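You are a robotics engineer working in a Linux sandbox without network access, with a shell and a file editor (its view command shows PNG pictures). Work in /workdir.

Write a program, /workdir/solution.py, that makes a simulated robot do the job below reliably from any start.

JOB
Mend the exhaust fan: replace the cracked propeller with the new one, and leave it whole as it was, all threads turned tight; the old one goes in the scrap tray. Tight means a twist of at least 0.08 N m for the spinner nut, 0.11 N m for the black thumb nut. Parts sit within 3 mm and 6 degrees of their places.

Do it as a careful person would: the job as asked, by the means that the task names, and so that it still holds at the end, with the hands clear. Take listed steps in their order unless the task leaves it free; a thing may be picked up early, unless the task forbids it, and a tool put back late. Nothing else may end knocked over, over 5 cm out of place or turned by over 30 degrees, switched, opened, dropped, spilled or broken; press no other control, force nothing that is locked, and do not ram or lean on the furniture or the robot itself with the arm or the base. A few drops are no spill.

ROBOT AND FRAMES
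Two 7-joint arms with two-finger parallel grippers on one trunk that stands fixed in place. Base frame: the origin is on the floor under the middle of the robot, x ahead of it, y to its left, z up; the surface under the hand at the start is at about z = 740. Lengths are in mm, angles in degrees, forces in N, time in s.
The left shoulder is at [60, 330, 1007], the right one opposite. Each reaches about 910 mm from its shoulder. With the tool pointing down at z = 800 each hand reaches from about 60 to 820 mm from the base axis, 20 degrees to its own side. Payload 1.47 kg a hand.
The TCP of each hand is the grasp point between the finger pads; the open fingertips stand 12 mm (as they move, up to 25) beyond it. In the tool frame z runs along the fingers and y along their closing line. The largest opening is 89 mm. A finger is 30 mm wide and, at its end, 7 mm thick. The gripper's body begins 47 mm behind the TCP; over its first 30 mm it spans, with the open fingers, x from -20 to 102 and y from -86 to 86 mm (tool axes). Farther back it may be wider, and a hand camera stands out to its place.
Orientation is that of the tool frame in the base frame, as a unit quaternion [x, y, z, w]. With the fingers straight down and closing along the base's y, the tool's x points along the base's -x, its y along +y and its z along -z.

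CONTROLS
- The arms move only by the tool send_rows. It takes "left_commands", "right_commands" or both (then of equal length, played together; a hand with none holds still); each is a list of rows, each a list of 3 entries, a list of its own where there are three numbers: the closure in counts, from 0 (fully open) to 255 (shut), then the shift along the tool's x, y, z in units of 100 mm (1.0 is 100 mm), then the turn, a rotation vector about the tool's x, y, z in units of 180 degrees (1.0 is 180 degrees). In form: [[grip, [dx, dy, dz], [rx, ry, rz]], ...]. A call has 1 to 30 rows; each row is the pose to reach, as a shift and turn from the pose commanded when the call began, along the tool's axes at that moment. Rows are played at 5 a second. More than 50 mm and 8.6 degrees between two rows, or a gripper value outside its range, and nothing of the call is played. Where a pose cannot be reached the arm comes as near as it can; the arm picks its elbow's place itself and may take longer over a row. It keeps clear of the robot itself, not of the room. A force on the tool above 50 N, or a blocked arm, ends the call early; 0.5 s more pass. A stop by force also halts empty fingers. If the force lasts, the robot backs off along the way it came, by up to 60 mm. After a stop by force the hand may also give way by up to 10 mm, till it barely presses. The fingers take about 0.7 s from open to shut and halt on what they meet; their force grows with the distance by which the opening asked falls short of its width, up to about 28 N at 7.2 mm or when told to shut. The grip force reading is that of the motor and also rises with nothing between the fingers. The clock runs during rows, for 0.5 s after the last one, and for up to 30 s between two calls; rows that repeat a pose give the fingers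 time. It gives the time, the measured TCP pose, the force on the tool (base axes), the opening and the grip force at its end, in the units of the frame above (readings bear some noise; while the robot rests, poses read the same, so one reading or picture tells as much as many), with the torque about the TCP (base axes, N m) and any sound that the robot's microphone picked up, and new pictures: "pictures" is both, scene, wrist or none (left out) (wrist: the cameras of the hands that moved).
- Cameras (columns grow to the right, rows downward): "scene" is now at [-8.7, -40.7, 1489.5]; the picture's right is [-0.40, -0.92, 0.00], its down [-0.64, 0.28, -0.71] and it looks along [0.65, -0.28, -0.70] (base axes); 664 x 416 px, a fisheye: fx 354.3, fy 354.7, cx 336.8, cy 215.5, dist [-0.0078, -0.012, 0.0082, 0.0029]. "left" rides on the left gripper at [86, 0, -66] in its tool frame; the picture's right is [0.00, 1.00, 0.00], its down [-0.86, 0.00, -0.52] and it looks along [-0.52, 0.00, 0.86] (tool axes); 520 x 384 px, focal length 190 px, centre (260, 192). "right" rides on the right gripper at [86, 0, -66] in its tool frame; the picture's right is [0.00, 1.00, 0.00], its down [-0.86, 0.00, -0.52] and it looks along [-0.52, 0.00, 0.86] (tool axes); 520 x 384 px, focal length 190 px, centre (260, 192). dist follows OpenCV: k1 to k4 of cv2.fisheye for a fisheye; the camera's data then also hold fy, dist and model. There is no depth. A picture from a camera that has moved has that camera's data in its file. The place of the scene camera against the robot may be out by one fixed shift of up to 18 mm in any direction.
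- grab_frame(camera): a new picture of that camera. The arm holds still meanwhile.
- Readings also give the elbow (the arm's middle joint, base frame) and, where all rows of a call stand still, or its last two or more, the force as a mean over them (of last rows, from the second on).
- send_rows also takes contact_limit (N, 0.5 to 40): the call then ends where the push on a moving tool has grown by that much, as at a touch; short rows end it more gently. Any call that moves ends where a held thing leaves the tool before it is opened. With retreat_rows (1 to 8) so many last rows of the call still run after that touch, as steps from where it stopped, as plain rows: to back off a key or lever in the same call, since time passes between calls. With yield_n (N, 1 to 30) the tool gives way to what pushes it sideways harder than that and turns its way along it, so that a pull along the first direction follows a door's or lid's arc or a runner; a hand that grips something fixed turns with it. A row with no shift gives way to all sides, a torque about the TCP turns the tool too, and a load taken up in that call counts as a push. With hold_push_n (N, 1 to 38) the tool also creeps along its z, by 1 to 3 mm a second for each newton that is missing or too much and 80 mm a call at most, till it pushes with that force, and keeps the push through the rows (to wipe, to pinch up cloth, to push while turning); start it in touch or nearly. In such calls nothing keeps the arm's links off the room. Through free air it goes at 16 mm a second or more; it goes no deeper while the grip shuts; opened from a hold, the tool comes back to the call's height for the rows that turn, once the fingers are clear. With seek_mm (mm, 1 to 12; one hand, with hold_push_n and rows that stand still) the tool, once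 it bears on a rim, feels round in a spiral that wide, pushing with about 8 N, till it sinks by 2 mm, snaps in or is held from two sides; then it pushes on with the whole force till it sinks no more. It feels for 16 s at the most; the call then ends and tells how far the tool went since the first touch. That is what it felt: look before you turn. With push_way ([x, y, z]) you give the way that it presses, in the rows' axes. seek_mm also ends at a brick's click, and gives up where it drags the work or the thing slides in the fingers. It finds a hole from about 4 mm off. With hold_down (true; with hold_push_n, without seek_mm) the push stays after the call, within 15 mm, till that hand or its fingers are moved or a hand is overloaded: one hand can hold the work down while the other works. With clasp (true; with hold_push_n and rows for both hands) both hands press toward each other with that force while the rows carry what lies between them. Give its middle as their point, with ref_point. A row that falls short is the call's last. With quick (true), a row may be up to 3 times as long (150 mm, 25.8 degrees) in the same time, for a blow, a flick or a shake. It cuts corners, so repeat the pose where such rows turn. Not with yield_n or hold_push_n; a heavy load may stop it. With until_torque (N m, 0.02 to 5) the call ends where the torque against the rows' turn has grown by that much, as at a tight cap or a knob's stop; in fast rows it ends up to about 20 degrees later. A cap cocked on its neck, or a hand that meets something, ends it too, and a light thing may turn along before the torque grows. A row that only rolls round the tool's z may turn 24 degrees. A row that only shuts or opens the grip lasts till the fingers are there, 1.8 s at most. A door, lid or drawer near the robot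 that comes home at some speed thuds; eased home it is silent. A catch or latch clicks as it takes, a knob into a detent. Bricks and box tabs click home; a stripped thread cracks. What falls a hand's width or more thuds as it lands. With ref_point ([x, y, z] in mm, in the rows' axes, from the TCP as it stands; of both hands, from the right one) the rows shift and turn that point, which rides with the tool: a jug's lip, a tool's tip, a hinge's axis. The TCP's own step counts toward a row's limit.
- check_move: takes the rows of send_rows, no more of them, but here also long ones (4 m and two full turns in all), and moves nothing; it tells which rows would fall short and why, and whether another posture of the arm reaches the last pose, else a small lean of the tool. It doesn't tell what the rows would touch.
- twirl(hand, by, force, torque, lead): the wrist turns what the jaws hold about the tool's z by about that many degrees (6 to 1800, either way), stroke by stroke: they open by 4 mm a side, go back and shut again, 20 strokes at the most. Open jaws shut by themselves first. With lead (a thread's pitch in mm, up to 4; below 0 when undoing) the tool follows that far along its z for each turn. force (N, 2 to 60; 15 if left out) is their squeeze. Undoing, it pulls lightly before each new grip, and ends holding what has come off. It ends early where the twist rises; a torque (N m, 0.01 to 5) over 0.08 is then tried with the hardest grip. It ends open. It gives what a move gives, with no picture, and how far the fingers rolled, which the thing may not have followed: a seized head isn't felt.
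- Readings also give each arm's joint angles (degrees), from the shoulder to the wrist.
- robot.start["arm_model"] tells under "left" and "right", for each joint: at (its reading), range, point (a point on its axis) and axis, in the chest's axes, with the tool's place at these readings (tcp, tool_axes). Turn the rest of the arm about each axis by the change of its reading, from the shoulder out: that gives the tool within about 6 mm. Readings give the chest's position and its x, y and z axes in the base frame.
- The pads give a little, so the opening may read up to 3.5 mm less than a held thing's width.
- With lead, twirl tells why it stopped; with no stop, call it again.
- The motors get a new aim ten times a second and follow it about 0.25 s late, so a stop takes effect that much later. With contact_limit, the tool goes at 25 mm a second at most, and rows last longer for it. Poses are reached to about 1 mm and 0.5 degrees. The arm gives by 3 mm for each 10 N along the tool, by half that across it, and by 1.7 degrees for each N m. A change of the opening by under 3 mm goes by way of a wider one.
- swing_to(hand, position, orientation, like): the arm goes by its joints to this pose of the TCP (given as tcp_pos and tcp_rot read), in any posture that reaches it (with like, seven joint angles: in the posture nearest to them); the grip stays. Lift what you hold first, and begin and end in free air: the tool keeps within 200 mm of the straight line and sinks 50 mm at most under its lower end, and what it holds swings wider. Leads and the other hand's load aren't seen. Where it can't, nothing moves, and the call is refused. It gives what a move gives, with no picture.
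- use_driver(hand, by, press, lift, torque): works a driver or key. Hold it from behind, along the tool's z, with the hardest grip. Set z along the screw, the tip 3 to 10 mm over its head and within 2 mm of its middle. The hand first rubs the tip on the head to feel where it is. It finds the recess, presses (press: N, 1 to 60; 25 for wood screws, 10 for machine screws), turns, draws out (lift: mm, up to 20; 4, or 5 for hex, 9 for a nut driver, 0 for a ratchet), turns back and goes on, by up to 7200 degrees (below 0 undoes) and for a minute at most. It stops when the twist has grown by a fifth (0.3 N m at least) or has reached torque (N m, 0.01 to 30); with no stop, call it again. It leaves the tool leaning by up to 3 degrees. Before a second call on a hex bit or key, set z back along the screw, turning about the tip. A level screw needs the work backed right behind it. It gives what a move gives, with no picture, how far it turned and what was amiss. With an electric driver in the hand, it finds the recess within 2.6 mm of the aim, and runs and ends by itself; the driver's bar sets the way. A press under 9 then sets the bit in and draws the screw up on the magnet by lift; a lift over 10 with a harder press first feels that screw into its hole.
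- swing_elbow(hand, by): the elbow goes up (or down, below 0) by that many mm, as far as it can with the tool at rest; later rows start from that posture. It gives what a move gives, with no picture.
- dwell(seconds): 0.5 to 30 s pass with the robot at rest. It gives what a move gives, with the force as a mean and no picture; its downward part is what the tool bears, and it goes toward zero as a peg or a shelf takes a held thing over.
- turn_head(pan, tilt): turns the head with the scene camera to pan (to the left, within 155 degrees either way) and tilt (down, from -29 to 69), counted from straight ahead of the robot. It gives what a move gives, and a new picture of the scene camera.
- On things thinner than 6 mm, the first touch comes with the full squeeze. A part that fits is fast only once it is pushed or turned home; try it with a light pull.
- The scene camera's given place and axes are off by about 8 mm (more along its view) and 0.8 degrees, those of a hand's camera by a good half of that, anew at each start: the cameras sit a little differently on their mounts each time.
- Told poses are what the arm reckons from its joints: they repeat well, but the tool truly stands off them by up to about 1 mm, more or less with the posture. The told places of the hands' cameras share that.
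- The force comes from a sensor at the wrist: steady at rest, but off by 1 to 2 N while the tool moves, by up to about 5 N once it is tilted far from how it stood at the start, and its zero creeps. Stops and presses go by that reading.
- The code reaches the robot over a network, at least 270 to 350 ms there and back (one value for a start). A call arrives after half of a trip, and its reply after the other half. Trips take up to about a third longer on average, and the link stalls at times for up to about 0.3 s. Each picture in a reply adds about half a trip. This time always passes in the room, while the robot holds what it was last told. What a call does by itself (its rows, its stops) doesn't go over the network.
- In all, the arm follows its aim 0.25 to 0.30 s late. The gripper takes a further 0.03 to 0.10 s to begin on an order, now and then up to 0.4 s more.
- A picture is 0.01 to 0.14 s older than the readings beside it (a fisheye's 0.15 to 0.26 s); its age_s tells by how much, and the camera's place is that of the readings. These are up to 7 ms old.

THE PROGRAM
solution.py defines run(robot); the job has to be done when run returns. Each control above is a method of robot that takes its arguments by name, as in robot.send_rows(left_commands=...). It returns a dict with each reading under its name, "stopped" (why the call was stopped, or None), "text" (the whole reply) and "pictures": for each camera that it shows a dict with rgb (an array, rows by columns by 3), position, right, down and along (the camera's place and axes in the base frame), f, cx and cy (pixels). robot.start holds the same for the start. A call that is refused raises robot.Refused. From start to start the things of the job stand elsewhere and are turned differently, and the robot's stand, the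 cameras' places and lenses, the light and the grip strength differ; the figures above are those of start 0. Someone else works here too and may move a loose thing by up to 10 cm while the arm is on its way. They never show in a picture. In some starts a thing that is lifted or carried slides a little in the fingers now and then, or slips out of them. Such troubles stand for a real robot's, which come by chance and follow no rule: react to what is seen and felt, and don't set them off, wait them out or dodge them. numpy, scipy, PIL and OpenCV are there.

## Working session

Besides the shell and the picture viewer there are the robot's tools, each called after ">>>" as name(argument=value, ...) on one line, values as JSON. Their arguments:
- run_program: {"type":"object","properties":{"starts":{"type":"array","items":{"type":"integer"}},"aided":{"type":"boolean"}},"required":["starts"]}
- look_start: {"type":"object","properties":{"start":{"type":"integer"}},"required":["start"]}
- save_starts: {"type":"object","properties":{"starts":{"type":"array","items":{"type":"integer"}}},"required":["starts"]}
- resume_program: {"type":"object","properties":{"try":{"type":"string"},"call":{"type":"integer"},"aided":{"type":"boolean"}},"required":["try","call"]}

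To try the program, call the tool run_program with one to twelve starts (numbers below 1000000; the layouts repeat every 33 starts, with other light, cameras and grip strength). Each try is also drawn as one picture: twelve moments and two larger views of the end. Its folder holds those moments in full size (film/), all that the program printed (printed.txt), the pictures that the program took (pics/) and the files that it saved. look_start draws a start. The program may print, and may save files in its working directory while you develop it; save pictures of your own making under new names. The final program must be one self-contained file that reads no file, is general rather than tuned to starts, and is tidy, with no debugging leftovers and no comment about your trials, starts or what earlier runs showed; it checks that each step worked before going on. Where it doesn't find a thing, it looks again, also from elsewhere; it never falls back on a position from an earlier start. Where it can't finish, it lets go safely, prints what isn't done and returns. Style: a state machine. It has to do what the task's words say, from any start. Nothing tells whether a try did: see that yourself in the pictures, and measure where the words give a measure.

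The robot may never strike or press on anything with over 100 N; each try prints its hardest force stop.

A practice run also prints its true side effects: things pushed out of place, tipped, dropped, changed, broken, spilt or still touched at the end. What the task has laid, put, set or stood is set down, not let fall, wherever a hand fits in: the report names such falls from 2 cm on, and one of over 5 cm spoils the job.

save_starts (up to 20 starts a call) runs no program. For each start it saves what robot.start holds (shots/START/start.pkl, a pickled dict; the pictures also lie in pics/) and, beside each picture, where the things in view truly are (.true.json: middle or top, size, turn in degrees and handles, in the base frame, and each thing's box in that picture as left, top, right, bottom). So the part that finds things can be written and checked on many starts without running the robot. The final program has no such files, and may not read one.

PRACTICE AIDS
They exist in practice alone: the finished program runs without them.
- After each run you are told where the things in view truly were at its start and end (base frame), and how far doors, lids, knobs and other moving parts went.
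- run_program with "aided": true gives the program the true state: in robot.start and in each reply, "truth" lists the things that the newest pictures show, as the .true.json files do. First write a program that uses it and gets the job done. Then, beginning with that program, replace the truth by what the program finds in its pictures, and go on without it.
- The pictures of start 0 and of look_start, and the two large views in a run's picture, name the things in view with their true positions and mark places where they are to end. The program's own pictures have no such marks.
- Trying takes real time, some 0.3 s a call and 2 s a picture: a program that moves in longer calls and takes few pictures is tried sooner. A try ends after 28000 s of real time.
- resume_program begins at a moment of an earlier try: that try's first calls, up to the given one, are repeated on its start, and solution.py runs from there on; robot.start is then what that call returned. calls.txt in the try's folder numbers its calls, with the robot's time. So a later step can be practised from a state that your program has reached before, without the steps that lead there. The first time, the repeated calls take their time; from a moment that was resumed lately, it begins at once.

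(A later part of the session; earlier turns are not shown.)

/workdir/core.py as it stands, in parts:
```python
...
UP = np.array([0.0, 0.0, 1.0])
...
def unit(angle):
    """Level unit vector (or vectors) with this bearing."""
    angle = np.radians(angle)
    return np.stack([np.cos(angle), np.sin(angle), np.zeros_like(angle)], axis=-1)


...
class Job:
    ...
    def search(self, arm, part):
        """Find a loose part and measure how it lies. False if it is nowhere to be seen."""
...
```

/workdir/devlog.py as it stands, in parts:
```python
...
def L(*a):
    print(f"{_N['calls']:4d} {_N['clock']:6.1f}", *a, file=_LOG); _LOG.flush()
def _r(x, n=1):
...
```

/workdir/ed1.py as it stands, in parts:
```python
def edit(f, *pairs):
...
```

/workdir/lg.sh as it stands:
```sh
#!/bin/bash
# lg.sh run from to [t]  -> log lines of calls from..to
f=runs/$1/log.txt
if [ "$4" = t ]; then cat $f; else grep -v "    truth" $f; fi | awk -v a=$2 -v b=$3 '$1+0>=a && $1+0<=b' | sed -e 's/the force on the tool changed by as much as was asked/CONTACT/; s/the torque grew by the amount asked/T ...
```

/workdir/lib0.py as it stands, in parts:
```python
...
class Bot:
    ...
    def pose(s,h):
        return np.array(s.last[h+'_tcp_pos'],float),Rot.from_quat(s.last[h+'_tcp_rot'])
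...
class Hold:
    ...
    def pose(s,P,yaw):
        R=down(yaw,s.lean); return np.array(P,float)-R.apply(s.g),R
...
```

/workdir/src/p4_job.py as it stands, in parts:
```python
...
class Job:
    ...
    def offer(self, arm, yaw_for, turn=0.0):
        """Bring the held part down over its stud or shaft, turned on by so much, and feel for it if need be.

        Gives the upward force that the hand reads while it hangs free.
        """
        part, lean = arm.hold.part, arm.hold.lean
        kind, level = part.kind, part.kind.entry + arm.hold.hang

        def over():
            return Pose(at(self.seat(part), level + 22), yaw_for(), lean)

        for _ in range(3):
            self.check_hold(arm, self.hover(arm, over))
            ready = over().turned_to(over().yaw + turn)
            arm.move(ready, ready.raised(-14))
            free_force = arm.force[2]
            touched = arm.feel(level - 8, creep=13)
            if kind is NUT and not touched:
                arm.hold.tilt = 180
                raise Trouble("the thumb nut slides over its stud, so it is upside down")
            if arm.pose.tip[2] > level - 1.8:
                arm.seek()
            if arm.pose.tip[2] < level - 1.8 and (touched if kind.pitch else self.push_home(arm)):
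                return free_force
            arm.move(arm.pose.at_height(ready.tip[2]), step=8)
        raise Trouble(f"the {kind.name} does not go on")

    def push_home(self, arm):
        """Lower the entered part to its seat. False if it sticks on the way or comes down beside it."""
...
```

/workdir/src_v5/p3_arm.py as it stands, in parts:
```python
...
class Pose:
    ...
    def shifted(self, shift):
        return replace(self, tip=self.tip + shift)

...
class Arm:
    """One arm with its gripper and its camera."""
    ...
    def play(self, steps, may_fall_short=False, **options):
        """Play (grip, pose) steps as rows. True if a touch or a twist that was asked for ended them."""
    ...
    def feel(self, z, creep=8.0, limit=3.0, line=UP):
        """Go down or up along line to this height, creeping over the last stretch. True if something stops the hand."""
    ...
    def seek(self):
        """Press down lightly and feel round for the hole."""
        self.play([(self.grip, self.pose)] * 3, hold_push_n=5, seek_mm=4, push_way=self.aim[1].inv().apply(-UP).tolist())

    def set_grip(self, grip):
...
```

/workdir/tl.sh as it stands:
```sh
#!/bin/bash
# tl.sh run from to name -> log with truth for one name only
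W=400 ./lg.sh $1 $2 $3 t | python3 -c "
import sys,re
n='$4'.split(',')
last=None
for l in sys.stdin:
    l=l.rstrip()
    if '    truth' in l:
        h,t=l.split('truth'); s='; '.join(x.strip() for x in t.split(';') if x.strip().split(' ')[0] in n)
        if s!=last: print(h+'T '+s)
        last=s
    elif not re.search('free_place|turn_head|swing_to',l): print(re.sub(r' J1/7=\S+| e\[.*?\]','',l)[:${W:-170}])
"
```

>>> run_program(starts=[112,113,114,115,116,117,118,119,120,121,122,123], aided=true)

```text
start 112: the program ran to its end; ended at 1027 s after 321 calls; force stops 0; side effects: none; picture: runs/025_start112/film.png
truly, at the start (base frame, mm): new propeller middle [516.0, -165.0, 753.0], turned -93.0 degrees; small wire guard middle [600.0, 90.0, 817.0], turned -90.0 degrees; spinner nut middle [600.0, 90.0, 801.0], turned -90.0 degrees; black thumb nut middle [514.0, 176.0, 810.0], turned -90.0 degrees; black thumb nut middle [686.0, 4.0, 810.0], turned -90.0 degrees; cracked propeller middle [600.0, 90.0, 780.0], turned -90.0 degrees; scrap top [722.0, -150.0, 744.0], turned -90.0 degrees; exhaust fan middle [600.0, 90.0, 776.0], turned -90.0 degrees; red cross screwdriver middle [450.0, -534.0, 811.0], turned -90.0 degrees; scrap tray middle [722.0, -150.0, 752.0], turned -90.0 degrees; tool block middle [450.0, -535.0, 763.0], turned -90.0 degrees
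truly, at the end (base frame, mm): new propeller middle [596.0, 92.0, 780.0], turned -91.0 degrees; small wire guard middle [597.0, 92.0, 817.0], turned -91.0 degrees; black thumb nut middle [511.0, 179.0, 810.0], turned 56.0 degrees; black thumb nut middle [682.0, 5.0, 810.0], turned -17.0 degrees; cracked propeller middle [722.0, -150.0, 757.0], turned -114.0 degrees; scrap top [722.0, -150.0, 744.0], turned -90.0 degrees; red cross screwdriver middle [450.0, -534.0, 811.0], turned -90.0 degrees; tool block middle [450.0, -535.0, 763.0], turned -90.0 degrees; pinion spindle middle [450.0, -630.0, 779.0], turned -90.0 degrees; worm gear middle [540.0, -590.0, 745.0], turned -92.0 degrees; parts block middle [450.0, -665.0, 750.0], turned -90.0 degrees; large spur gear middle [450.0, -690.0, 774.0], turned -90.0 degrees; worm shaft middle [640.0, -590.0, 759.0], turned -90.0 degrees; yellow t-shirt middle [686.0, 501.0, 742.0], its own corners (two of the hem, then the upper outer ends) [[443.0, 651.0, 742.0], [467.0, 318.0, 742.0], [818.0, 257.0, 743.0], [783.0, 761.0, 743.0]], the middle of its top edge [888.0, 515.0, 742.0], 100% lying open; shaft rest middle [640.0, -590.0, 750.0], turned -90.0 degrees; exhaust fan middle [597.0, 92.0, 776.0], turned -91.0 degrees
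The fan is mended.
calls 321 clock 1027.0

start 113: the program ran to its end; ended at 1019 s after 322 calls; force stops 0; side effects: none; picture: runs/025_start113/film.png
truly, at the start (base frame, mm): new propeller middle [463.0, -154.0, 753.0], turned 84.0 degrees; small wire guard middle [650.0, 90.0, 817.0], turned -90.0 degrees; spinner nut middle [650.0, 90.0, 801.0], turned -90.0 degrees; black thumb nut middle [564.0, 176.0, 810.0], turned -90.0 degrees; black thumb nut middle [736.0, 4.0, 810.0], turned -90.0 degrees; cracked propeller middle [650.0, 90.0, 780.0], turned -90.0 degrees; scrap top [762.0, -180.0, 744.0], turned -84.0 degrees; exhaust fan middle [650.0, 90.0, 776.0], turned -90.0 degrees; red cross screwdriver middle [500.0, -533.0, 811.0], turned -90.0 degrees
truly, at the end (base frame, mm): new propeller middle [646.0, 91.0, 780.0], turned 89.0 degrees; small wire guard middle [646.0, 91.0, 817.0], turned -91.0 degrees; black thumb nut middle [562.0, 179.0, 810.0], turned 94.0 degrees; black thumb nut middle [731.0, 4.0, 810.0], turned -19.0 degrees; cracked propeller middle [763.0, -179.0, 757.0], turned -114.0 degrees; scrap top [762.0, -180.0, 744.0], turned -84.0 degrees; red cross screwdriver middle [500.0, -533.0, 811.0], turned -90.0 degrees; tool block middle [500.0, -535.0, 763.0], turned -90.0 degrees; pinion spindle middle [500.0, -630.0, 779.0], turned -90.0 degrees; worm gear middle [590.0, -590.0, 745.0], turned -92.0 degrees; parts block middle [500.0, -665.0, 750.0], turned -90.0 degrees; large spur gear middle [500.0, -690.0, 774.0], turned -90.0 degrees; worm shaft middle [690.0, -590.0, 759.0], turned -90.0 degrees; shaft rest middle [690.0, -590.0, 750.0], turned -90.0 degrees; yellow t-shirt middle [736.0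, 501.0, 742.0], its own corners (two of the hem, then the upper outer ends) [[493.0, 651.0, 742.0], [517.0, 318.0, 742.0], [868.0, 257.0, 743.0], [833.0, 761.0, 743.0]], the middle of its top edge [938.0, 515.0, 742.0], 100% lying open
The fan is mended.
calls 322 clock 1018.4

start 114: the program ran to its end; ended at 863 s after 277 calls; force stops 0; side effects: none; picture: runs/025_start114/film.png
truly, at the start (base frame, mm): new propeller middle [424.0, -286.0, 753.0], turned 101.0 degrees; small wire guard middle [600.0, -10.0, 817.0], turned -90.0 degrees; spinner nut middle [600.0, -10.0, 801.0], turned -90.0 degrees; black thumb nut middle [514.0, 76.0, 810.0], turned -90.0 degrees; black thumb nut middle [686.0, -96.0, 810.0], turned -90.0 degrees; cracked propeller middle [600.0, -10.0, 780.0], turned -90.0 degrees; scrap top [726.0, -291.0, 744.0], turned -90.0 degrees; exhaust fan middle [600.0, -10.0, 776.0], turned -90.0 degrees; yellow t-shirt middle [686.0, 401.0, 742.0], its own corners (two of the hem, then the upper outer ends) [[443.0, 551.0, 742.0], [467.0, 218.0, 742.0], [818.0, 157.0, 743.0], [783.0, 661.0, 743.0]], the middle of its top edge [888.0, 415.0, 742.0], 100% lying open
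truly, at the end (base frame, mm): new propeller middle [600.0, -10.0, 780.0], turned 92.0 degrees; small wire guard middle [600.0, -10.0, 817.0], turned -90.0 degrees; black thumb nut middle [514.0, 77.0, 810.0], turned 94.0 degrees; black thumb nut middle [685.0, -96.0, 810.0], turned 96.0 degrees; cracked propeller middle [726.0, -291.0, 757.0], turned -117.0 degrees; scrap top [726.0, -291.0, 744.0], turned -90.0 degrees; red cross screwdriver middle [450.0, -634.0, 811.0], turned -90.0 degrees; tool block middle [450.0, -635.0, 763.0], turned -90.0 degrees; yellow t-shirt middle [686.0, 401.0, 742.0], its own corners (two of the hem, then the upper outer ends) [[443.0, 551.0, 742.0], [467.0, 218.0, 742.0], [818.0, 157.0, 743.0], [783.0, 661.0, 743.0]], the middle of its top edge [888.0, 415.0, 742.0], 100% lying open; worm gear middle [540.0, -690.0, 745.0], turned -92.0 degrees; scrap tray middle [726.0, -291.0, 752.0], turned -90.0 degrees; parts block middle [450.0, -765.0, 750.0], turned -90.0 degrees
The fan is mended.
calls 277 clock 862.4

start 115: the program ran to its end; ended at 1028 s after 318 calls; force stops 0; side effects: none; picture: runs/025_start115/film.png
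truly, at the start (base frame, mm): new propeller middle [514.0, -165.0, 753.0], turned 92.0 degrees; small wire guard middle [650.0, 90.0, 817.0], turned -90.0 degrees; black thumb nut middle [564.0, 176.0, 810.0], turned -90.0 degrees; black thumb nut middle [736.0, 4.0, 810.0], turned -90.0 degrees; cracked propeller middle [650.0, 90.0, 780.0], turned -90.0 degrees; scrap top [718.0, -168.0, 744.0], turned -94.0 degrees; exhaust fan middle [650.0, 90.0, 776.0], turned -90.0 degrees
truly, at the end (base frame, mm): new propeller middle [647.0, 91.0, 780.0], turned 90.0 degrees; small wire guard middle [646.0, 92.0, 817.0], turned -90.0 degrees; black thumb nut middle [561.0, 178.0, 810.0], turned 94.0 degrees; black thumb nut middle [732.0, 5.0, 810.0], turned -20.0 degrees; cracked propeller middle [717.0, -167.0, 757.0], turned -116.0 degrees; scrap top [718.0, -168.0, 744.0], turned -94.0 degrees; red cross screwdriver middle [500.0, -533.0, 811.0], turned -90.0 degrees; tool block middle [500.0, -535.0, 763.0], turned -90.0 degrees; pinion spindle middle [500.0, -630.0, 779.0], turned -90.0 degrees; worm gear middle [590.0, -590.0, 745.0], turned -92.0 degrees; parts block middle [500.0, -665.0, 750.0], turned -90.0 degrees; large spur gear middle [500.0, -690.0, 774.0], turned -90.0 degrees; worm shaft middle [690.0, -590.0, 759.0], turned -90.0 degrees; shaft rest middle [690.0, -590.0, 750.0], turned -90.0 degrees; yellow t-shirt middle [736.0, 501.0, 742.0], its own corners (two of the hem, then the upper outer ends) [[493.0, 651.0, 742.0], [517.0, 318.0, 742.0], [868.0, 257.0, 743.0], [833.0, 761.0, 743.0]], the middle of its top edge [938.0, 515.0, 742.0], 100% lying open
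The fan is mended.
calls 318 clock 1027.5

start 116: the program ran to its end; ended at 1037 s after 332 calls; force stops 0; side effects: none; picture: runs/025_start116/film.png
truly, at the start (base frame, mm): new propeller middle [478.0, -302.0, 753.0], turned -157.0 degrees; small wire guard middle [600.0, -60.0, 817.0], turned -90.0 degrees; spinner nut middle [600.0, -60.0, 801.0], turned -90.0 degrees; black thumb nut middle [514.0, 26.0, 810.0], turned -90.0 degrees; black thumb nut middle [686.0, -146.0, 810.0], turned -90.0 degrees; cracked propeller middle [600.0, -60.0, 780.0], turned -90.0 degrees; scrap top [712.0, -305.0, 744.0], turned -85.0 degrees; exhaust fan middle [600.0, -60.0, 776.0], turned -90.0 degrees; scrap tray middle [712.0, -305.0, 752.0], turned -85.0 degrees
truly, at the end (base frame, mm): new propeller middle [596.0, -65.0, 780.0], turned 177.0 degrees; small wire guard middle [596.0, -65.0, 817.0], turned -94.0 degrees; black thumb nut middle [516.0, 27.0, 810.0], turned 88.0 degrees; cracked propeller middle [712.0, -304.0, 757.0], turned -115.0 degrees; scrap top [712.0, -305.0, 744.0], turned -85.0 degrees; red cross screwdriver middle [450.0, -684.0, 811.0], turned -90.0 degrees; tool block middle [450.0, -685.0, 763.0], turned -90.0 degrees; yellow t-shirt middle [686.0, 351.0, 742.0], its own corners (two of the hem, then the upper outer ends) [[443.0, 501.0, 742.0], [467.0, 168.0, 742.0], [818.0, 107.0, 743.0], [783.0, 611.0, 743.0]], the middle of its top edge [888.0, 365.0, 742.0], 100% lying open; scrap tray middle [712.0, -305.0, 752.0], turned -85.0 degrees
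Setback, trying to tighten the thumb nuts: the thumb nut does not take the thread
The fan is mended.
calls 332 clock 1036.5

start 117: the program ran to its end; ended at 953 s after 305 calls; force stops 0; side effects: none; picture: runs/025_start117/film.png
truly, at the start (base frame, mm): new propeller middle [448.0, -258.0, 753.0], turned -82.0 degrees; small wire guard middle [600.0, -10.0, 817.0], turned -90.0 degrees; spinner nut middle [600.0, -10.0, 801.0], turned -90.0 degrees; black thumb nut middle [514.0, 76.0, 810.0], turned -90.0 degrees; black thumb nut middle [686.0, -96.0, 810.0], turned -90.0 degrees; cracked propeller middle [600.0, -10.0, 780.0], turned -90.0 degrees; scrap top [713.0, -300.0, 744.0], turned -93.0 degrees; exhaust fan middle [600.0, -10.0, 776.0], turned -90.0 degrees
truly, at the end (base frame, mm): new propeller middle [598.0, -10.0, 780.0], turned -88.0 degrees; small wire guard middle [599.0, -9.0, 817.0], turned -90.0 degrees; black thumb nut middle [513.0, 77.0, 810.0], turned 92.0 degrees; black thumb nut middle [684.0, -96.0, 810.0], turned 97.0 degrees; cracked propeller middle [713.0, -300.0, 757.0], turned -121.0 degrees; scrap top [713.0, -300.0, 744.0], turned -93.0 degrees; red cross screwdriver middle [450.0, -634.0, 811.0], turned -90.0 degrees; tool block middle [450.0, -635.0, 763.0], turned -90.0 degrees; yellow t-shirt middle [686.0, 401.0, 742.0], its own corners (two of the hem, then the upper outer ends) [[443.0, 551.0, 742.0], [467.0, 218.0, 742.0], [818.0, 157.0, 743.0], [783.0, 661.0, 743.0]], the middle of its top edge [888.0, 415.0, 742.0], 100% lying open; worm gear middle [540.0, -690.0, 745.0], turned -92.0 degrees; scrap tray middle [713.0, -300.0, 752.0], turned -93.0 degrees; parts block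 middle [450.0, -765.0, 750.0], turned -90.0 degrees
Setback, trying to fit the new propeller: the new propeller has left the fingers
Setback, trying to put the guard back: the guard has left the fingers
The fan is mended.
calls 305 clock 953.0

start 118: the program ran to its end; ended at 1069 s after 342 calls; force stops 0; side effects: none; picture: runs/025_start118/film.png
truly, at the start (base frame, mm): new propeller middle [552.0, -210.0, 753.0], turned -59.0 degrees; small wire guard middle [650.0, 40.0, 817.0], turned -90.0 degrees; spinner nut middle [650.0, 40.0, 801.0], turned -90.0 degrees; black thumb nut middle [564.0, 126.0, 810.0], turned -90.0 degrees; black thumb nut middle [736.0, -46.0, 810.0], turned -90.0 degrees; cracked propeller middle [650.0, 40.0, 780.0], turned -90.0 degrees; scrap top [775.0, -224.0, 744.0], turned -87.0 degrees; exhaust fan middle [650.0, 40.0, 776.0], turned -90.0 degrees
truly, at the end (base frame, mm): new propeller middle [648.0, 39.0, 780.0], turned -1.0 degrees; small wire guard middle [649.0, 38.0, 817.0], turned -91.0 degrees; black thumb nut middle [563.0, 125.0, 810.0], turned 103.0 degrees; black thumb nut middle [733.0, -48.0, 810.0], turned -121.0 degrees; cracked propeller middle [776.0, -223.0, 757.0], turned -114.0 degrees; scrap top [775.0, -224.0, 744.0], turned -87.0 degrees; red cross screwdriver middle [500.0, -583.0, 811.0], turned -90.0 degrees; tool block middle [500.0, -585.0, 763.0], turned -90.0 degrees; worm gear middle [590.0, -640.0, 745.0], turned -92.0 degrees; parts block middle [500.0, -715.0, 750.0], turned -90.0 degrees; large spur gear middle [500.0, -740.0, 774.0], turned -90.0 degrees; yellow t-shirt middle [736.0, 451.0, 742.0], its own corners (two of the hem, then the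 upper outer ends) [[493.0, 601.0, 742.0], [517.0, 268.0, 742.0], [868.0, 207.0, 743.0], [833.0, 711.0, 743.0]], the middle of its top edge [938.0, 465.0, 742.0], 100% lying open
Setback, trying to lift the guard off: the guard has left the fingers
The fan is mended.
calls 342 clock 1069.2

start 119: the program ran to its end; ended at 851 s after 274 calls; force stops 0; side effects: none; picture: runs/025_start119/film.png
truly, at the start (base frame, mm): new propeller middle [459.0, -123.0, 753.0], turned -14.0 degrees; small wire guard middle [600.0, 140.0, 817.0], turned -90.0 degrees; spinner nut middle [600.0, 140.0, 801.0], turned -90.0 degrees; black thumb nut middle [514.0, 226.0, 810.0], turned -90.0 degrees; black thumb nut middle [686.0, 54.0, 810.0], turned -90.0 degrees; cracked propeller middle [600.0, 140.0, 780.0], turned -90.0 degrees; scrap top [722.0, -100.0, 744.0], turned -90.0 degrees; exhaust fan middle [600.0, 140.0, 776.0], turned -90.0 degrees; red cross screwdriver middle [450.0, -484.0, 811.0], turned -90.0 degrees; scrap tray middle [722.0, -100.0, 752.0], turned -90.0 degrees; tool block middle [450.0, -485.0, 763.0], turned -90.0 degrees
truly, at the end (base frame, mm): new propeller middle [598.0, 141.0, 780.0], turned 0.0 degrees; small wire guard middle [598.0, 141.0, 817.0], turned -90.0 degrees; black thumb nut middle [513.0, 227.0, 810.0], turned 91.0 degrees; black thumb nut middle [684.0, 54.0, 810.0], turned 97.0 degrees; cracked propeller middle [723.0, -98.0, 757.0], turned -112.0 degrees; scrap top [722.0, -100.0, 744.0], turned -90.0 degrees; red cross screwdriver middle [450.0, -484.0, 811.0], turned -90.0 degrees; tool block middle [450.0, -485.0, 763.0], turned -90.0 degrees; pinion spindle middle [450.0, -580.0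, 779.0], turned -90.0 degrees; worm gear middle [540.0, -540.0, 745.0], turned -92.0 degrees; parts block middle [450.0, -615.0, 750.0], turned -90.0 degrees; large spur gear middle [450.0, -640.0, 774.0], turned -90.0 degrees; worm shaft middle [640.0, -540.0, 759.0], turned -90.0 degrees; shaft rest middle [640.0, -540.0, 750.0], turned -90.0 degrees; exhaust fan middle [598.0, 141.0, 776.0], turned -90.0 degrees; lid screw middle [450.0, -730.0, 761.0], turned -90.0 degrees
The fan is mended.
calls 274 clock 850.5

start 120: the program ran to its end; ended at 1014 s after 323 calls; force stops 0; side effects: none; picture: runs/025_start120/film.png
truly, at the start (base frame, mm): new propeller middle [427.0, -123.0, 753.0], turned -111.0 degrees; small wire guard middle [650.0, 90.0, 817.0], turned -90.0 degrees; spinner nut middle [650.0, 90.0, 801.0], turned -90.0 degrees; black thumb nut middle [564.0, 176.0, 810.0], turned -90.0 degrees; cracked propeller middle [650.0, 90.0, 780.0], turned -90.0 degrees; scrap top [696.0, -216.0, 744.0], turned -98.0 degrees; exhaust fan middle [650.0, 90.0, 776.0], turned -90.0 degrees; scrap tray middle [696.0, -216.0, 752.0], turned -98.0 degrees; red cross screwdriver middle [500.0, -533.0, 811.0], turned -90.0 degrees; tool block middle [500.0, -535.0, 763.0], turned -90.0 degrees
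truly, at the end (base frame, mm): new propeller middle [647.0, 90.0, 780.0], turned -90.0 degrees; small wire guard middle [647.0, 90.0, 817.0], turned -90.0 degrees; black thumb nut middle [561.0, 176.0, 810.0], turned 76.0 degrees; black thumb nut middle [733.0, 4.0, 810.0], turned -108.0 degrees; cracked propeller middle [697.0, -216.0, 757.0], turned -115.0 degrees; scrap top [696.0, -216.0, 744.0], turned -98.0 degrees; red cross screwdriver middle [500.0, -533.0, 811.0], turned -90.0 degrees; tool block middle [500.0, -535.0, 763.0], turned -90.0 degrees; pinion spindle middle [500.0, -630.0, 779.0], turned -90.0 degrees; worm gear middle [590.0, -590.0, 745.0], turned -92.0 degrees; parts block middle [500.0, -665.0, 750.0], turned -90.0 degrees; large spur gear middle [500.0, -690.0, 774.0], turned -90.0 degrees; worm shaft middle [690.0, -590.0, 759.0], turned -90.0 degrees; shaft rest middle [690.0, -590.0, 750.0], turned -90.0 degrees; yellow t-shirt middle [736.0, 501.0, 742.0], its own corners (two of the hem, then the upper outer ends) [[493.0, 651.0, 742.0], [517.0, 318.0, 742.0], [868.0, 257.0, 743.0], [833.0, 761.0, 743.0]], the middle of its top edge [938.0, 515.0, 742.0], 100% lying open; scrap tray middle [696.0, -216.0, 752.0], turned -98.0 degrees
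The fan is mended.
calls 323 clock 1014.1

start 121: the program ran to its end; ended at 857 s after 277 calls; force stops 0; side effects: none; picture: runs/025_start121/film.png
truly, at the start (base frame, mm): new propeller middle [409.0, -312.0, 753.0], turned -154.0 degrees; small wire guard middle [600.0, -60.0, 817.0], turned -90.0 degrees; spinner nut middle [600.0, -60.0, 801.0], turned -90.0 degrees; black thumb nut middle [514.0, 26.0, 810.0], turned -90.0 degrees; black thumb nut middle [686.0, -146.0, 810.0], turned -90.0 degrees; cracked propeller middle [600.0, -60.0, 780.0], turned -90.0 degrees; scrap top [704.0, -329.0, 744.0], turned -87.0 degrees; exhaust fan middle [600.0, -60.0, 776.0], turned -90.0 degrees; scrap tray middle [704.0, -329.0, 752.0], turned -87.0 degrees
truly, at the end (base frame, mm): new propeller middle [598.0, -62.0, 780.0], turned -89.0 degrees; small wire guard middle [599.0, -61.0, 817.0], turned -90.0 degrees; black thumb nut middle [513.0, 25.0, 810.0], turned 87.0 degrees; black thumb nut middle [683.0, -148.0, 810.0], turned 102.0 degrees; cracked propeller middle [705.0, -328.0, 757.0], turned -117.0 degrees; scrap top [704.0, -329.0, 744.0], turned -87.0 degrees; red cross screwdriver middle [450.0, -684.0, 811.0], turned -90.0 degrees; tool block middle [450.0, -685.0, 763.0], turned -90.0 degrees; yellow t-shirt middle [686.0, 351.0, 742.0], its own corners (two of the hem, then the upper outer ends) [[443.0, 501.0, 742.0], [467.0, 168.0, 742.0], [818.0, 107.0, 743.0], [783.0, 611.0, 743.0]], the middle of its top edge [888.0, 365.0, 742.0], 100% lying open; scrap tray middle [704.0, -329.0, 752.0], turned -87.0 degrees; pinion spindle middle [450.0, -780.0, 779.0], turned -90.0 degrees
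The fan is mended.
calls 277 clock 857.3

start 122: the program ran to its end; ended at 1046 s after 322 calls; force stops 0; side effects: none; picture: runs/025_start122/film.png
truly, at the start (base frame, mm): new propeller middle [441.0, -227.0, 753.0], turned -91.0 degrees; small wire guard middle [650.0, -60.0, 817.0], turned -90.0 degrees; spinner nut middle [650.0, -60.0, 801.0], turned -90.0 degrees; black thumb nut middle [564.0, 26.0, 810.0], turned -90.0 degrees; black thumb nut middle [736.0, -146.0, 810.0], turned -90.0 degrees; cracked propeller middle [650.0, -60.0, 780.0], turned -90.0 degrees; scrap top [766.0, -342.0, 744.0], turned -80.0 degrees; exhaust fan middle [650.0, -60.0, 776.0], turned -90.0 degrees; scrap tray middle [766.0, -342.0, 752.0], turned -80.0 degrees; red cross screwdriver middle [500.0, -683.0, 811.0], turned -90.0 degrees
truly, at the end (base frame, mm): new propeller middle [647.0, -65.0, 780.0], turned -91.0 degrees; small wire guard middle [647.0, -65.0, 817.0], turned -93.0 degrees; spinner nut middle [647.0, -65.0, 801.0], turned 124.0 degrees; black thumb nut middle [565.0, 25.0, 810.0], turned 90.0 degrees; cracked propeller middle [766.0, -342.0, 757.0], turned -116.0 degrees; scrap top [766.0, -342.0, 744.0], turned -80.0 degrees; red cross screwdriver middle [500.0, -683.0, 811.0], turned -90.0 degrees; tool block middle [500.0, -685.0, 763.0], turned -90.0 degrees; yellow t-shirt middle [736.0, 351.0, 742.0], its own corners (two of the hem, then the upper outer ends) [[493.0, 501.0, 742.0], [517.0, 168.0, 742.0], [868.0, 107.0, 743.0], [833.0, 611.0, 743.0]], the middle of its top edge [938.0, 365.0, 742.0], 100% lying open
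The fan is mended.
calls 322 clock 1046.3

start 123: the program ran to its end; ended at 982 s after 312 calls; force stops 0; side effects: none; picture: runs/025_start123/film.png
truly, at the start (base frame, mm): new propeller middle [557.0, -150.0, 753.0], turned -89.0 degrees; small wire guard middle [650.0, 90.0, 817.0], turned -90.0 degrees; spinner nut middle [650.0, 90.0, 801.0], turned -90.0 degrees; black thumb nut middle [564.0, 176.0, 810.0], turned -90.0 degrees; black thumb nut middle [736.0, 4.0, 810.0], turned -90.0 degrees; cracked propeller middle [650.0, 90.0, 780.0], turned -90.0 degrees; scrap top [760.0, -188.0, 744.0], turned -92.0 degrees; exhaust fan middle [650.0, 90.0, 776.0], turned -90.0 degrees; scrap tray middle [760.0, -188.0, 752.0], turned -92.0 degrees
truly, at the end (base frame, mm): new propeller middle [646.0, 92.0, 780.0], turned -90.0 degrees; small wire guard middle [647.0, 92.0, 817.0], turned -90.0 degrees; black thumb nut middle [561.0, 179.0, 810.0], turned 98.0 degrees; black thumb nut middle [731.0, 5.0, 810.0], turned -17.0 degrees; cracked propeller middle [761.0, -188.0, 757.0], turned -114.0 degrees; scrap top [760.0, -188.0, 744.0], turned -92.0 degrees; red cross screwdriver middle [500.0, -534.0, 811.0], turned -90.0 degrees; tool block middle [500.0, -535.0, 763.0], turned -90.0 degrees; worm gear middle [590.0, -590.0, 745.0], turned -92.0 degrees; parts block middle [500.0, -665.0, 750.0], turned -90.0 degrees; large spur gear middle [500.0, -690.0, 774.0], turned -90.0 degrees; worm shaft middle [690.0, -591.0, 759.0], turned -90.0 degrees; shaft rest middle [690.0, -590.0, 750.0], turned -90.0 degrees; yellow t-shirt middle [736.0, 500.0, 742.0], its own corners (two of the hem, then the upper outer ends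) [[493.0, 650.0, 742.0], [517.0, 318.0, 742.0], [868.0, 257.0, 743.0], [833.0, 760.0, 743.0]], the middle of its top edge [939.0, 515.0, 742.0], 100% lying open
The fan is mended.
calls 312 clock 981.6
```

```bash
cd /workdir; a=$(grep "does not take" runs/025_start116/log.txt | head -1 | awk '{print $1}'); W=175 ./tl.sh 025_start116 $((a-24)) $((a+6)) nut | grep -vE "turn_freely|set_grip" | head -34
python3 - <<'E'
import glob,re
for f in sorted(glob.glob('/workdir/runs/025_*/log.txt')):
    out=[];cur=None
    for l in open(f):
        if ' RUN_DOWN ' in l: cur=[l.split()[4][:4],[],None]; out.append(cur); zero=None
        if cur and ' turn_freely ' in l and not cur[2]: z=float(re.search(r'Tz(\S+)',l)[1])
        if cur and ' TIGHTEN ' in l: cur[1]=[]; zero=z
        if cur and '  tighten ' in l: cur[1].append(round(float(re.search(r'Tz(\S+)',l)[1])-zero,2))
    print(f[-11:-8],[(o[0],o[1][-2:]) for o in out])
E
```

```text
 234  735.8     T nut 513 27 810 y91.0; nut 256 118 746 y63.0
 234  735.8   look r n8 <[255.8 118.4 773.2] 246.3 0> F[0.4 0.2 -0.4] Tz0.010 w32.1
 234  735.8     fit_part[pick](thumb nut, [255.6 118.6 740.0]) -> [0.50 0.00]
 234  735.8 GRASP right thumb nut [255.9 118.6 740.0] <[255.6 118.6 741.5] 246.4 0>
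 235  737.6   move r n3 <[256.5 118.6 773.4] 246.3 0> F[0.6 0.1 -0.2] Tz0.010 w32.1
 236  740.9   feel r n12 <[256.2 118.4 740.9] 246.3 0> F[0.3 0.3 -0.4] Tz0.020 w32.1
 238  744.4   move r n5 <[256.7 118.6 766.0] 246.4 0> F[0.3 0.3 -0.5] Tz0.010 w20.4
 238  744.4 OFFER right f 119.00
 239  750.2     T nut 513 27 810 y91.0; nut 683 -149 842 y13.0
 239  750.2   look r n25 <[683.5 -148.3 837.4] 196.3 0> F[0.6 0.1 -0.4] Tz0.010 w20.4
 239  750.2     find_fan(([598.5 -60.5 802.0] 134.23)) -> ([598.72 -59.32 802.00] 134.54)
 239  750.2     fit_part[check_hold](thumb nut, [683.5 -148.3 835.9]) -> [-1.00 -0.50]
 240  754.9   move r n18 <[683.9 -146.1 822.7] 315.3 0> F[0.3 0.0 -0.5] Tz0.020 w20.4
 241  757.6   feel r n12 <[684.0 -146.0 813.3] 315.3 0> F[-0.1 0.0 0.0] Tz0.020 w20.4 ["row 9: CONTACT
 242  773.9   seek r n3 <[679.8 -154.0 809.3] 315.2 0> F[-1.6 -0.2 6.6] Tz0.030 w20.4 ['the right tool went since the first touch: [-4.4, -8.2, -0.6]']
 242  773.9 START_THREAD right thumb nut1 -0.50
 243  778.8   tugs r n20 <[679.5 -154.9 808.4] 77.5 0> F[4.0 1.4 0.0] Tz0.030 w20.4
 244  780.2   move r n3 <[679.5 -154.9 808.4] 77.5 0> F[1.1 0.7 4.6] Tz0.020 w20.4
 247  790.4   tugs r n20 <[678.1 -156.3 804.3] 77.0 0> F[4.0 -1.3 -2.3] Tz0.020 w20.4
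 248  792.0   move r n4 <[678.0 -156.3 804.3] 77.1 0> F[-0.1 -2.9 0.9] Tz-0.020 w20.4
 251  802.4   tugs r n20 <[677.9 -156.5 804.3] 77.1 0> F[1.4 -2.5 -2.3] Tz-0.031 w20.4
 252  804.1   move r n4 <[677.8 -156.5 804.3] 77.2 0> F[-1.5 -2.8 1.1] Tz-0.001 w20.4
 255  814.3   tugs r n20 <[677.4 -155.9 804.3] 77.7 0> F[1.1 -2.6 -1.3] Tz0.049 w20.4
 256  816.0   move r n4 <[677.5 -155.8 804.3] 77.7 0> F[0.0 -2.9 -0.2] Tz0.069 w20.4
 258  821.5 TROUBLE start_thread Trouble('the thumb nut does not take the thread')
 258  821.5 RECOVER
 260  826.4   move r n12 <[558.9 -252.7 931.2] 256.4 0> F[0.7 0.2 -0.1] Tz0.010 w31.2
 261  828.7 NUTS_ON
 262  833.5     T nut 516 27 810 y88.0; nut 676 -156 813 y-103.0
 262  833.5   look r n20 <[684.0 -145.6 850.2] 196.6 0> F[0.3 0.1 -0.2] Tz-0.000 w31.2
 262  833.5     find_fan(([598.7 -59.3 802.0] 134.54)) -> ([595.64 -64.17 802.00] 131.31)
 262  833.5 UNSCREW right thumb nut1
 263  836.2 GRASP right thumb nut [675.9 -155.5 809.1] <[684.0 -146.0 850.0] 76.8 0>
 264  837.6   move r n3 <[675.4 -155.7 850.3] 76.9 0> F[0.5 0.0 -0.1] Tz-0.000 w31.2
112 [('spin', [0.2, 0.29]), ('thum', [0.25, 0.19]), ('thum', [0.19, 0.2])]
113 [('spin', [0.24, 0.32]), ('thum', [0.21, 0.22]), ('thum', [0.27, 0.23])]
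114 [('spin', [0.16, 0.17]), ('thum', [0.2, 0.26]), ('thum', [0.25, 0.2])]
115 [('spin', [0.17, 0.24]), ('thum', [0.23, 0.26]), ('thum', [0.25, 0.27])]
116 [('spin', [0.31, 0.3]), ('thum', [0.19, 0.2]), ('thum', [0.19, 0.28])]
117 [('spin', [0.29, 0.26]), ('thum', [0.21, 0.24]), ('thum', [0.23, 0.23])]
118 [('spin', [0.22, 0.36]), ('thum', [0.21, 0.29]), ('thum', [0.27, 0.21])]
119 [('spin', [0.27, 0.26]), ('thum', [0.2, 0.19]), ('thum', [0.19, 0.25])]
120 [('spin', [0.14, 0.23]), ('thum', [0.25, 0.26]), ('thum', [0.24, 0.2])]
121 [('spin', [0.14, 0.14]), ('thum', [0.16, 0.16]), ('thum', [0.26, 0.24])]
122 [('spin', [0.14, 0.15]), ('thum', [0.23, 0.2]), ('thum', [0.28, 0.24])]
123 [('spin', [0.24, 0.35]), ('thum', [0.2, 0.22]), ('thum', [0.24, 0.28])]
```

```bash
cd /workdir && python3 - <<'E'
from ed1 import edit
edit('src/p3_arm.py',
 ('''        """Press down lightly and feel round for the hole."""
        self.play([(self.grip, self.pose)] * 3, hold_push_n=5, seek_mm=4, push_way=self.aim[1].inv().apply(-UP).tolist())
''','''        """Press down lightly and feel round for the hole. A search that runs out keeps its push, which a touch takes off."""
        if not self.play([(self.grip, self.pose)] * 3, hold_push_n=5, seek_mm=4, push_way=self.aim[1].inv().apply(-UP).tolist()):
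            self.feel(self.pose.tip[2] - 8, limit=2)
'''))
edit('src/p4_job.py',
 ('''            if arm.pose.tip[2] > level - 1.8:
                arm.seek()
            if arm.pose.tip[2] < level - 1.8 and (touched if kind.pitch else self.push_home(arm)):
''','''            if kind.pitch and arm.pose.tip[2] > entered:
                arm.feel(level - 10, creep=13, limit=7)
            if arm.pose.tip[2] > entered:
                arm.seek()
            if arm.pose.tip[2] < entered and (touched if kind.pitch else self.push_home(arm)):
'''),
 ('''        kind, level = part.kind, part.kind.entry + arm.hold.hang

''','''        kind, level = part.kind, part.kind.entry + arm.hold.hang
        entered = level - 1.8

'''))
E
cat > ex13.py <<'E'

# ===== experiment: the first offer of each part is aimed a little off (practice only)
import random
_S = {'n': 0}
_move = Arm.move
def _off_move(s, *poses, **k):
    if sys._getframe(1).f_code.co_name == 'offer' and len(poses) == 2 and id(s.hold.part) not in _S:
        _S[id(s.hold.part)] = 1
        rnd = _S.setdefault('rnd', random.Random(int(s.position[0] * 1000)))
        off = rnd.uniform(1.0, 2.6) * unit(rnd.uniform(0, 360)); L('AIMED OFF', s.hold.part.kind.name, _r(off))
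        poses = [p.shifted(off) for p in poses]
    return _move(s, *poses, **k)
Arm.move = _off_move
E
python3 build.py devlog.py ex13.py && python3 -c "import solution" && rm -f log.txt
```

```text
(no output)
```

>>> run_program(starts=[124,125,126,127,128,129], aided=true)

```text
start 124: the program ran to its end; ended at 1127 s after 352 calls; force stops 0; side effects: none; picture: runs/026_start124/film.png
truly, at the start (base frame, mm): new propeller middle [405.0, -119.0, 753.0], turned 178.0 degrees; small wire guard middle [600.0, 90.0, 817.0], turned -90.0 degrees; spinner nut middle [600.0, 90.0, 801.0], turned -90.0 degrees; black thumb nut middle [514.0, 176.0, 810.0], turned -90.0 degrees; black thumb nut middle [686.0, 4.0, 810.0], turned -90.0 degrees; cracked propeller middle [600.0, 90.0, 780.0], turned -90.0 degrees; scrap top [729.0, -135.0, 744.0], turned -91.0 degrees; exhaust fan middle [600.0, 90.0, 776.0], turned -90.0 degrees
truly, at the end (base frame, mm): new propeller middle [596.0, 93.0, 780.0], turned 178.0 degrees; small wire guard middle [596.0, 94.0, 817.0], turned -90.0 degrees; black thumb nut middle [511.0, 180.0, 810.0], turned 100.0 degrees; black thumb nut middle [682.0, 7.0, 810.0], turned -21.0 degrees; cracked propeller middle [730.0, -135.0, 757.0], turned -115.0 degrees; scrap top [729.0, -135.0, 744.0], turned -91.0 degrees; red cross screwdriver middle [450.0, -534.0, 811.0], turned -90.0 degrees; tool block middle [450.0, -535.0, 763.0], turned -90.0 degrees; pinion spindle middle [450.0, -630.0, 779.0], turned -90.0 degrees; worm gear middle [540.0, -590.0, 745.0], turned -92.0 degrees; parts block middle [450.0, -665.0, 750.0], turned -90.0 degrees; large spur gear middle [450.0, -690.0, 774.0],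 turned -90.0 degrees; worm shaft middle [640.0, -590.0, 759.0], turned -90.0 degrees; yellow t-shirt middle [686.0, 501.0, 742.0], its own corners (two of the hem, then the upper outer ends) [[443.0, 651.0, 742.0], [467.0, 318.0, 742.0], [818.0, 257.0, 743.0], [783.0, 761.0, 743.0]], the middle of its top edge [888.0, 515.0, 742.0], 100% lying open; shaft rest middle [640.0, -590.0, 750.0], turned -90.0 degrees; exhaust fan middle [597.0, 93.0, 776.0], turned -90.0 degrees
Setback, trying to put the cracked propeller in the scrap tray: the cracked propeller has left the fingers
Setback, trying to fit the new propeller: the new propeller has left the fingers
The fan is mended.
calls 352 clock 1126.7

start 125: the program ran to its end; ended at 906 s after 288 calls; force stops 0; side effects: none; picture: runs/026_start125/film.png
truly, at the start (base frame, mm): new propeller middle [423.0, -210.0, 753.0], turned 35.0 degrees; small wire guard middle [600.0, 40.0, 817.0], turned -90.0 degrees; spinner nut middle [600.0, 40.0, 801.0], turned -90.0 degrees; black thumb nut middle [514.0, 126.0, 810.0], turned -90.0 degrees; black thumb nut middle [686.0, -46.0, 810.0], turned -90.0 degrees; cracked propeller middle [600.0, 40.0, 780.0], turned -90.0 degrees; scrap top [680.0, -183.0, 744.0], turned -90.0 degrees; exhaust fan middle [600.0, 40.0, 776.0], turned -90.0 degrees; scrap tray middle [680.0, -183.0, 752.0], turned -90.0 degrees
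truly, at the end (base frame, mm): new propeller middle [595.0, 39.0, 780.0], turned 89.0 degrees; small wire guard middle [595.0, 39.0, 817.0], turned -90.0 degrees; black thumb nut middle [510.0, 126.0, 810.0], turned 104.0 degrees; black thumb nut middle [681.0, -47.0, 810.0], turned 94.0 degrees; cracked propeller middle [681.0, -182.0, 757.0], turned -112.0 degrees; scrap top [680.0, -183.0, 744.0], turned -90.0 degrees; red cross screwdriver middle [450.0, -584.0, 811.0], turned -90.0 degrees; tool block middle [450.0, -585.0, 763.0], turned -90.0 degrees; pinion spindle middle [450.0, -680.0, 779.0], turned -90.0 degrees; worm gear middle [540.0, -640.0, 745.0], turned -92.0 degrees; yellow t-shirt middle [686.0, 451.0, 742.0], its own corners (two of the hem, then the upper outer ends) [[443.0, 601.0, 742.0], [467.0, 268.0, 742.0], [818.0, 207.0, 743.0], [783.0, 711.0, 743.0]], the middle of its top edge [888.0, 465.0, 742.0], 100% lying open; parts block middle [450.0, -715.0, 750.0], turned -90.0 degrees; large spur gear middle [450.0, -740.0, 774.0], turned -90.0 degrees; worm shaft middle [640.0, -640.0, 759.0], turned -90.0 degrees; shaft rest middle [640.0, -640.0, 750.0], turned -90.0 degrees; scrap tray middle [680.0, -183.0, 752.0], turned -90.0 degrees
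The fan is mended.
calls 288 clock 906.1

start 126: the program ran to its end; ended at 1068 s after 336 calls; force stops 0; side effects: none; picture: runs/026_start126/film.png
truly, at the start (base frame, mm): new propeller middle [425.0, -117.0, 753.0], turned -170.0 degrees; small wire guard middle [650.0, 90.0, 817.0], turned -90.0 degrees; spinner nut middle [650.0, 90.0, 801.0], turned -90.0 degrees; black thumb nut middle [564.0, 176.0, 810.0], turned -90.0 degrees; black thumb nut middle [736.0, 4.0, 810.0], turned -90.0 degrees; cracked propeller middle [650.0, 90.0, 780.0], turned -90.0 degrees; scrap top [731.0, -143.0, 744.0], turned -94.0 degrees; exhaust fan middle [650.0, 90.0, 776.0], turned -90.0 degrees; yellow t-shirt middle [736.0, 501.0, 742.0], its own corners (two of the hem, then the upper outer ends) [[493.0, 651.0, 742.0], [517.0, 318.0, 742.0], [868.0, 257.0, 743.0], [833.0, 761.0, 743.0]], the middle of its top edge [938.0, 515.0, 742.0], 100% lying open
truly, at the end (base frame, mm): new propeller middle [647.0, 92.0, 780.0], turned 176.0 degrees; small wire guard middle [647.0, 92.0, 817.0], turned -91.0 degrees; black thumb nut middle [563.0, 180.0, 810.0], turned 91.0 degrees; black thumb nut middle [731.0, 4.0, 810.0], turned -5.0 degrees; cracked propeller middle [732.0, -143.0, 757.0], turned -111.0 degrees; scrap top [731.0, -143.0, 744.0], turned -94.0 degrees; red cross screwdriver middle [500.0, -533.0, 811.0], turned -90.0 degrees; tool block middle [500.0, -535.0, 763.0], turned -90.0 degrees; worm gear middle [590.0, -590.0, 745.0], turned -92.0 degrees; parts block middle [500.0, -665.0, 750.0], turned -90.0 degrees; large spur gear middle [500.0, -690.0, 774.0], turned -90.0 degrees; worm shaft middle [690.0, -590.0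, 759.0], turned -90.0 degrees; shaft rest middle [690.0, -590.0, 750.0], turned -90.0 degrees; yellow t-shirt middle [736.0, 501.0, 742.0], its own corners (two of the hem, then the upper outer ends) [[493.0, 651.0, 742.0], [517.0, 318.0, 742.0], [868.0, 257.0, 743.0], [833.0, 761.0, 743.0]], the middle of its top edge [938.0, 515.0, 742.0], 100% lying open
Setback, trying to put the guard back: the guard has shifted in the fingers
The fan is mended.
calls 336 clock 1068.1

start 127: the program ran to its end; ended at 882 s after 290 calls; force stops 0; side effects: none; picture: runs/026_start127/film.png
truly, at the start (base frame, mm): new propeller middle [507.0, -305.0, 753.0], turned 113.0 degrees; small wire guard middle [600.0, -10.0, 817.0], turned -90.0 degrees; spinner nut middle [600.0, -10.0, 801.0], turned -90.0 degrees; black thumb nut middle [514.0, 76.0, 810.0], turned -90.0 degrees; black thumb nut middle [686.0, -96.0, 810.0], turned -90.0 degrees; cracked propeller middle [600.0, -10.0, 780.0], turned -90.0 degrees; scrap top [729.0, -255.0, 744.0], turned -89.0 degrees; exhaust fan middle [600.0, -10.0, 776.0], turned -90.0 degrees
truly, at the end (base frame, mm): new propeller middle [598.0, -12.0, 780.0], turned -179.0 degrees; small wire guard middle [598.0, -11.0, 817.0], turned -90.0 degrees; black thumb nut middle [512.0, 74.0, 810.0], turned 94.0 degrees; cracked propeller middle [730.0, -254.0, 757.0], turned -114.0 degrees; scrap top [729.0, -255.0, 744.0], turned -89.0 degrees; red cross screwdriver middle [450.0, -634.0, 811.0], turned -90.0 degrees; tool block middle [450.0, -635.0, 763.0], turned -90.0 degrees; yellow t-shirt middle [686.0, 401.0, 742.0], its own corners (two of the hem, then the upper outer ends) [[443.0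, 551.0, 742.0], [467.0, 218.0, 742.0], [818.0, 157.0, 743.0], [783.0, 661.0, 743.0]], the middle of its top edge [888.0, 415.0, 742.0], 100% lying open; pinion spindle middle [450.0, -730.0, 779.0], turned -90.0 degrees; worm gear middle [540.0, -690.0, 745.0], turned -92.0 degrees; parts block middle [450.0, -765.0, 750.0], turned -90.0 degrees
The fan is mended.
calls 290 clock 881.4

start 128: the program ran to its end; ended at 1370 s after 452 calls; force stops 0; side effects: none; picture: runs/026_start128/film.png
truly, at the start (base frame, mm): new propeller middle [373.0, -79.0, 753.0], turned 128.0 degrees; small wire guard middle [600.0, 40.0, 817.0], turned -90.0 degrees; spinner nut middle [600.0, 40.0, 801.0], turned -90.0 degrees; black thumb nut middle [514.0, 126.0, 810.0], turned -90.0 degrees; black thumb nut middle [686.0, -46.0, 810.0], turned -90.0 degrees; cracked propeller middle [600.0, 40.0, 780.0], turned -90.0 degrees; scrap top [715.0, -225.0, 744.0], turned -92.0 degrees; exhaust fan middle [600.0, 40.0, 776.0], turned -90.0 degrees; scrap tray middle [715.0, -225.0, 752.0], turned -92.0 degrees
truly, at the end (base frame, mm): new propeller middle [597.0, 43.0, 780.0], turned 90.0 degrees; small wire guard middle [596.0, 43.0, 817.0], turned -91.0 degrees; black thumb nut middle [512.0, 129.0, 810.0], turned 93.0 degrees; black thumb nut middle [682.0, -44.0, 810.0], turned 72.0 degrees; cracked propeller middle [722.0, -225.0, 757.0], turned -116.0 degrees; scrap top [715.0, -225.0, 744.0], turned -92.0 degrees; red cross screwdriver middle [450.0, -584.0, 811.0], turned -90.0 degrees; tool block middle [450.0, -585.0, 763.0], turned -90.0 degrees; pinion spindle middle [450.0, -680.0, 779.0], turned -90.0 degrees; worm gear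 middle [540.0, -640.0, 745.0], turned -92.0 degrees; yellow t-shirt middle [686.0, 451.0, 742.0], its own corners (two of the hem, then the upper outer ends) [[443.0, 601.0, 742.0], [467.0, 268.0, 742.0], [818.0, 207.0, 743.0], [783.0, 711.0, 743.0]], the middle of its top edge [888.0, 465.0, 742.0], 100% lying open; parts block middle [450.0, -715.0, 750.0], turned -90.0 degrees; large spur gear middle [450.0, -740.0, 774.0], turned -90.0 degrees; worm shaft middle [640.0, -640.0, 759.0], turned -90.0 degrees; shaft rest middle [640.0, -640.0, 750.0], turned -90.0 degrees
Setback, trying to undo the thumb nuts: the thumb nut has left the fingers
Setback, trying to put the guard back: the guard has shifted in the fingers
Setback, trying to put things in order after a setback: the guard has left the fingers
Setback, trying to tighten the thumb nuts: the thumb nut does not take the thread
Setback, trying to tighten the thumb nuts: the thumb nut slides over its stud, so it is upside down
The fan is mended.
calls 452 clock 1369.5

start 129: the program ran to its end; ended at 923 s after 286 calls; force stops 0; side effects: none; picture: runs/026_start129/film.png
truly, at the start (base frame, mm): new propeller middle [401.0, -261.0, 753.0], turned 173.0 degrees; small wire guard middle [600.0, -10.0, 817.0], turned -90.0 degrees; spinner nut middle [600.0, -10.0, 801.0], turned -90.0 degrees; black thumb nut middle [514.0, 76.0, 810.0], turned -90.0 degrees; cracked propeller middle [600.0, -10.0, 780.0], turned -90.0 degrees; scrap top [665.0, -267.0, 744.0], turned -114.0 degrees; exhaust fan middle [600.0, -10.0, 776.0], turned -90.0 degrees; scrap tray middle [665.0, -267.0, 752.0], turned -114.0 degrees; red cross screwdriver middle [450.0, -634.0, 811.0], turned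 -90.0 degrees; tool block middle [450.0, -635.0, 763.0], turned -90.0 degrees
truly, at the end (base frame, mm): new propeller middle [597.0, -10.0, 780.0], turned -178.0 degrees; small wire guard middle [598.0, -10.0, 817.0], turned -90.0 degrees; spinner nut middle [597.0, -9.0, 801.0], turned 130.0 degrees; black thumb nut middle [513.0, 78.0, 810.0], turned 90.0 degrees; black thumb nut middle [682.0, -97.0, 810.0], turned 99.0 degrees; cracked propeller middle [664.0, -267.0, 757.0], turned -115.0 degrees; scrap top [665.0, -267.0, 744.0], turned -114.0 degrees; red cross screwdriver middle [450.0, -634.0, 811.0], turned -90.0 degrees; tool block middle [450.0, -635.0, 763.0], turned -90.0 degrees; yellow t-shirt middle [686.0, 401.0, 742.0], its own corners (two of the hem, then the upper outer ends) [[443.0, 551.0, 742.0], [467.0, 218.0, 742.0], [818.0, 157.0, 743.0], [783.0, 661.0, 743.0]], the middle of its top edge [888.0, 415.0, 742.0], 100% lying open; scrap tray middle [665.0, -267.0, 752.0], turned -114.0 degrees; worm gear middle [540.0, -690.0, 745.0], turned -92.0 degrees; parts block middle [450.0, -765.0, 750.0], turned -90.0 degrees
The fan is mended.
calls 286 clock 922.5
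```

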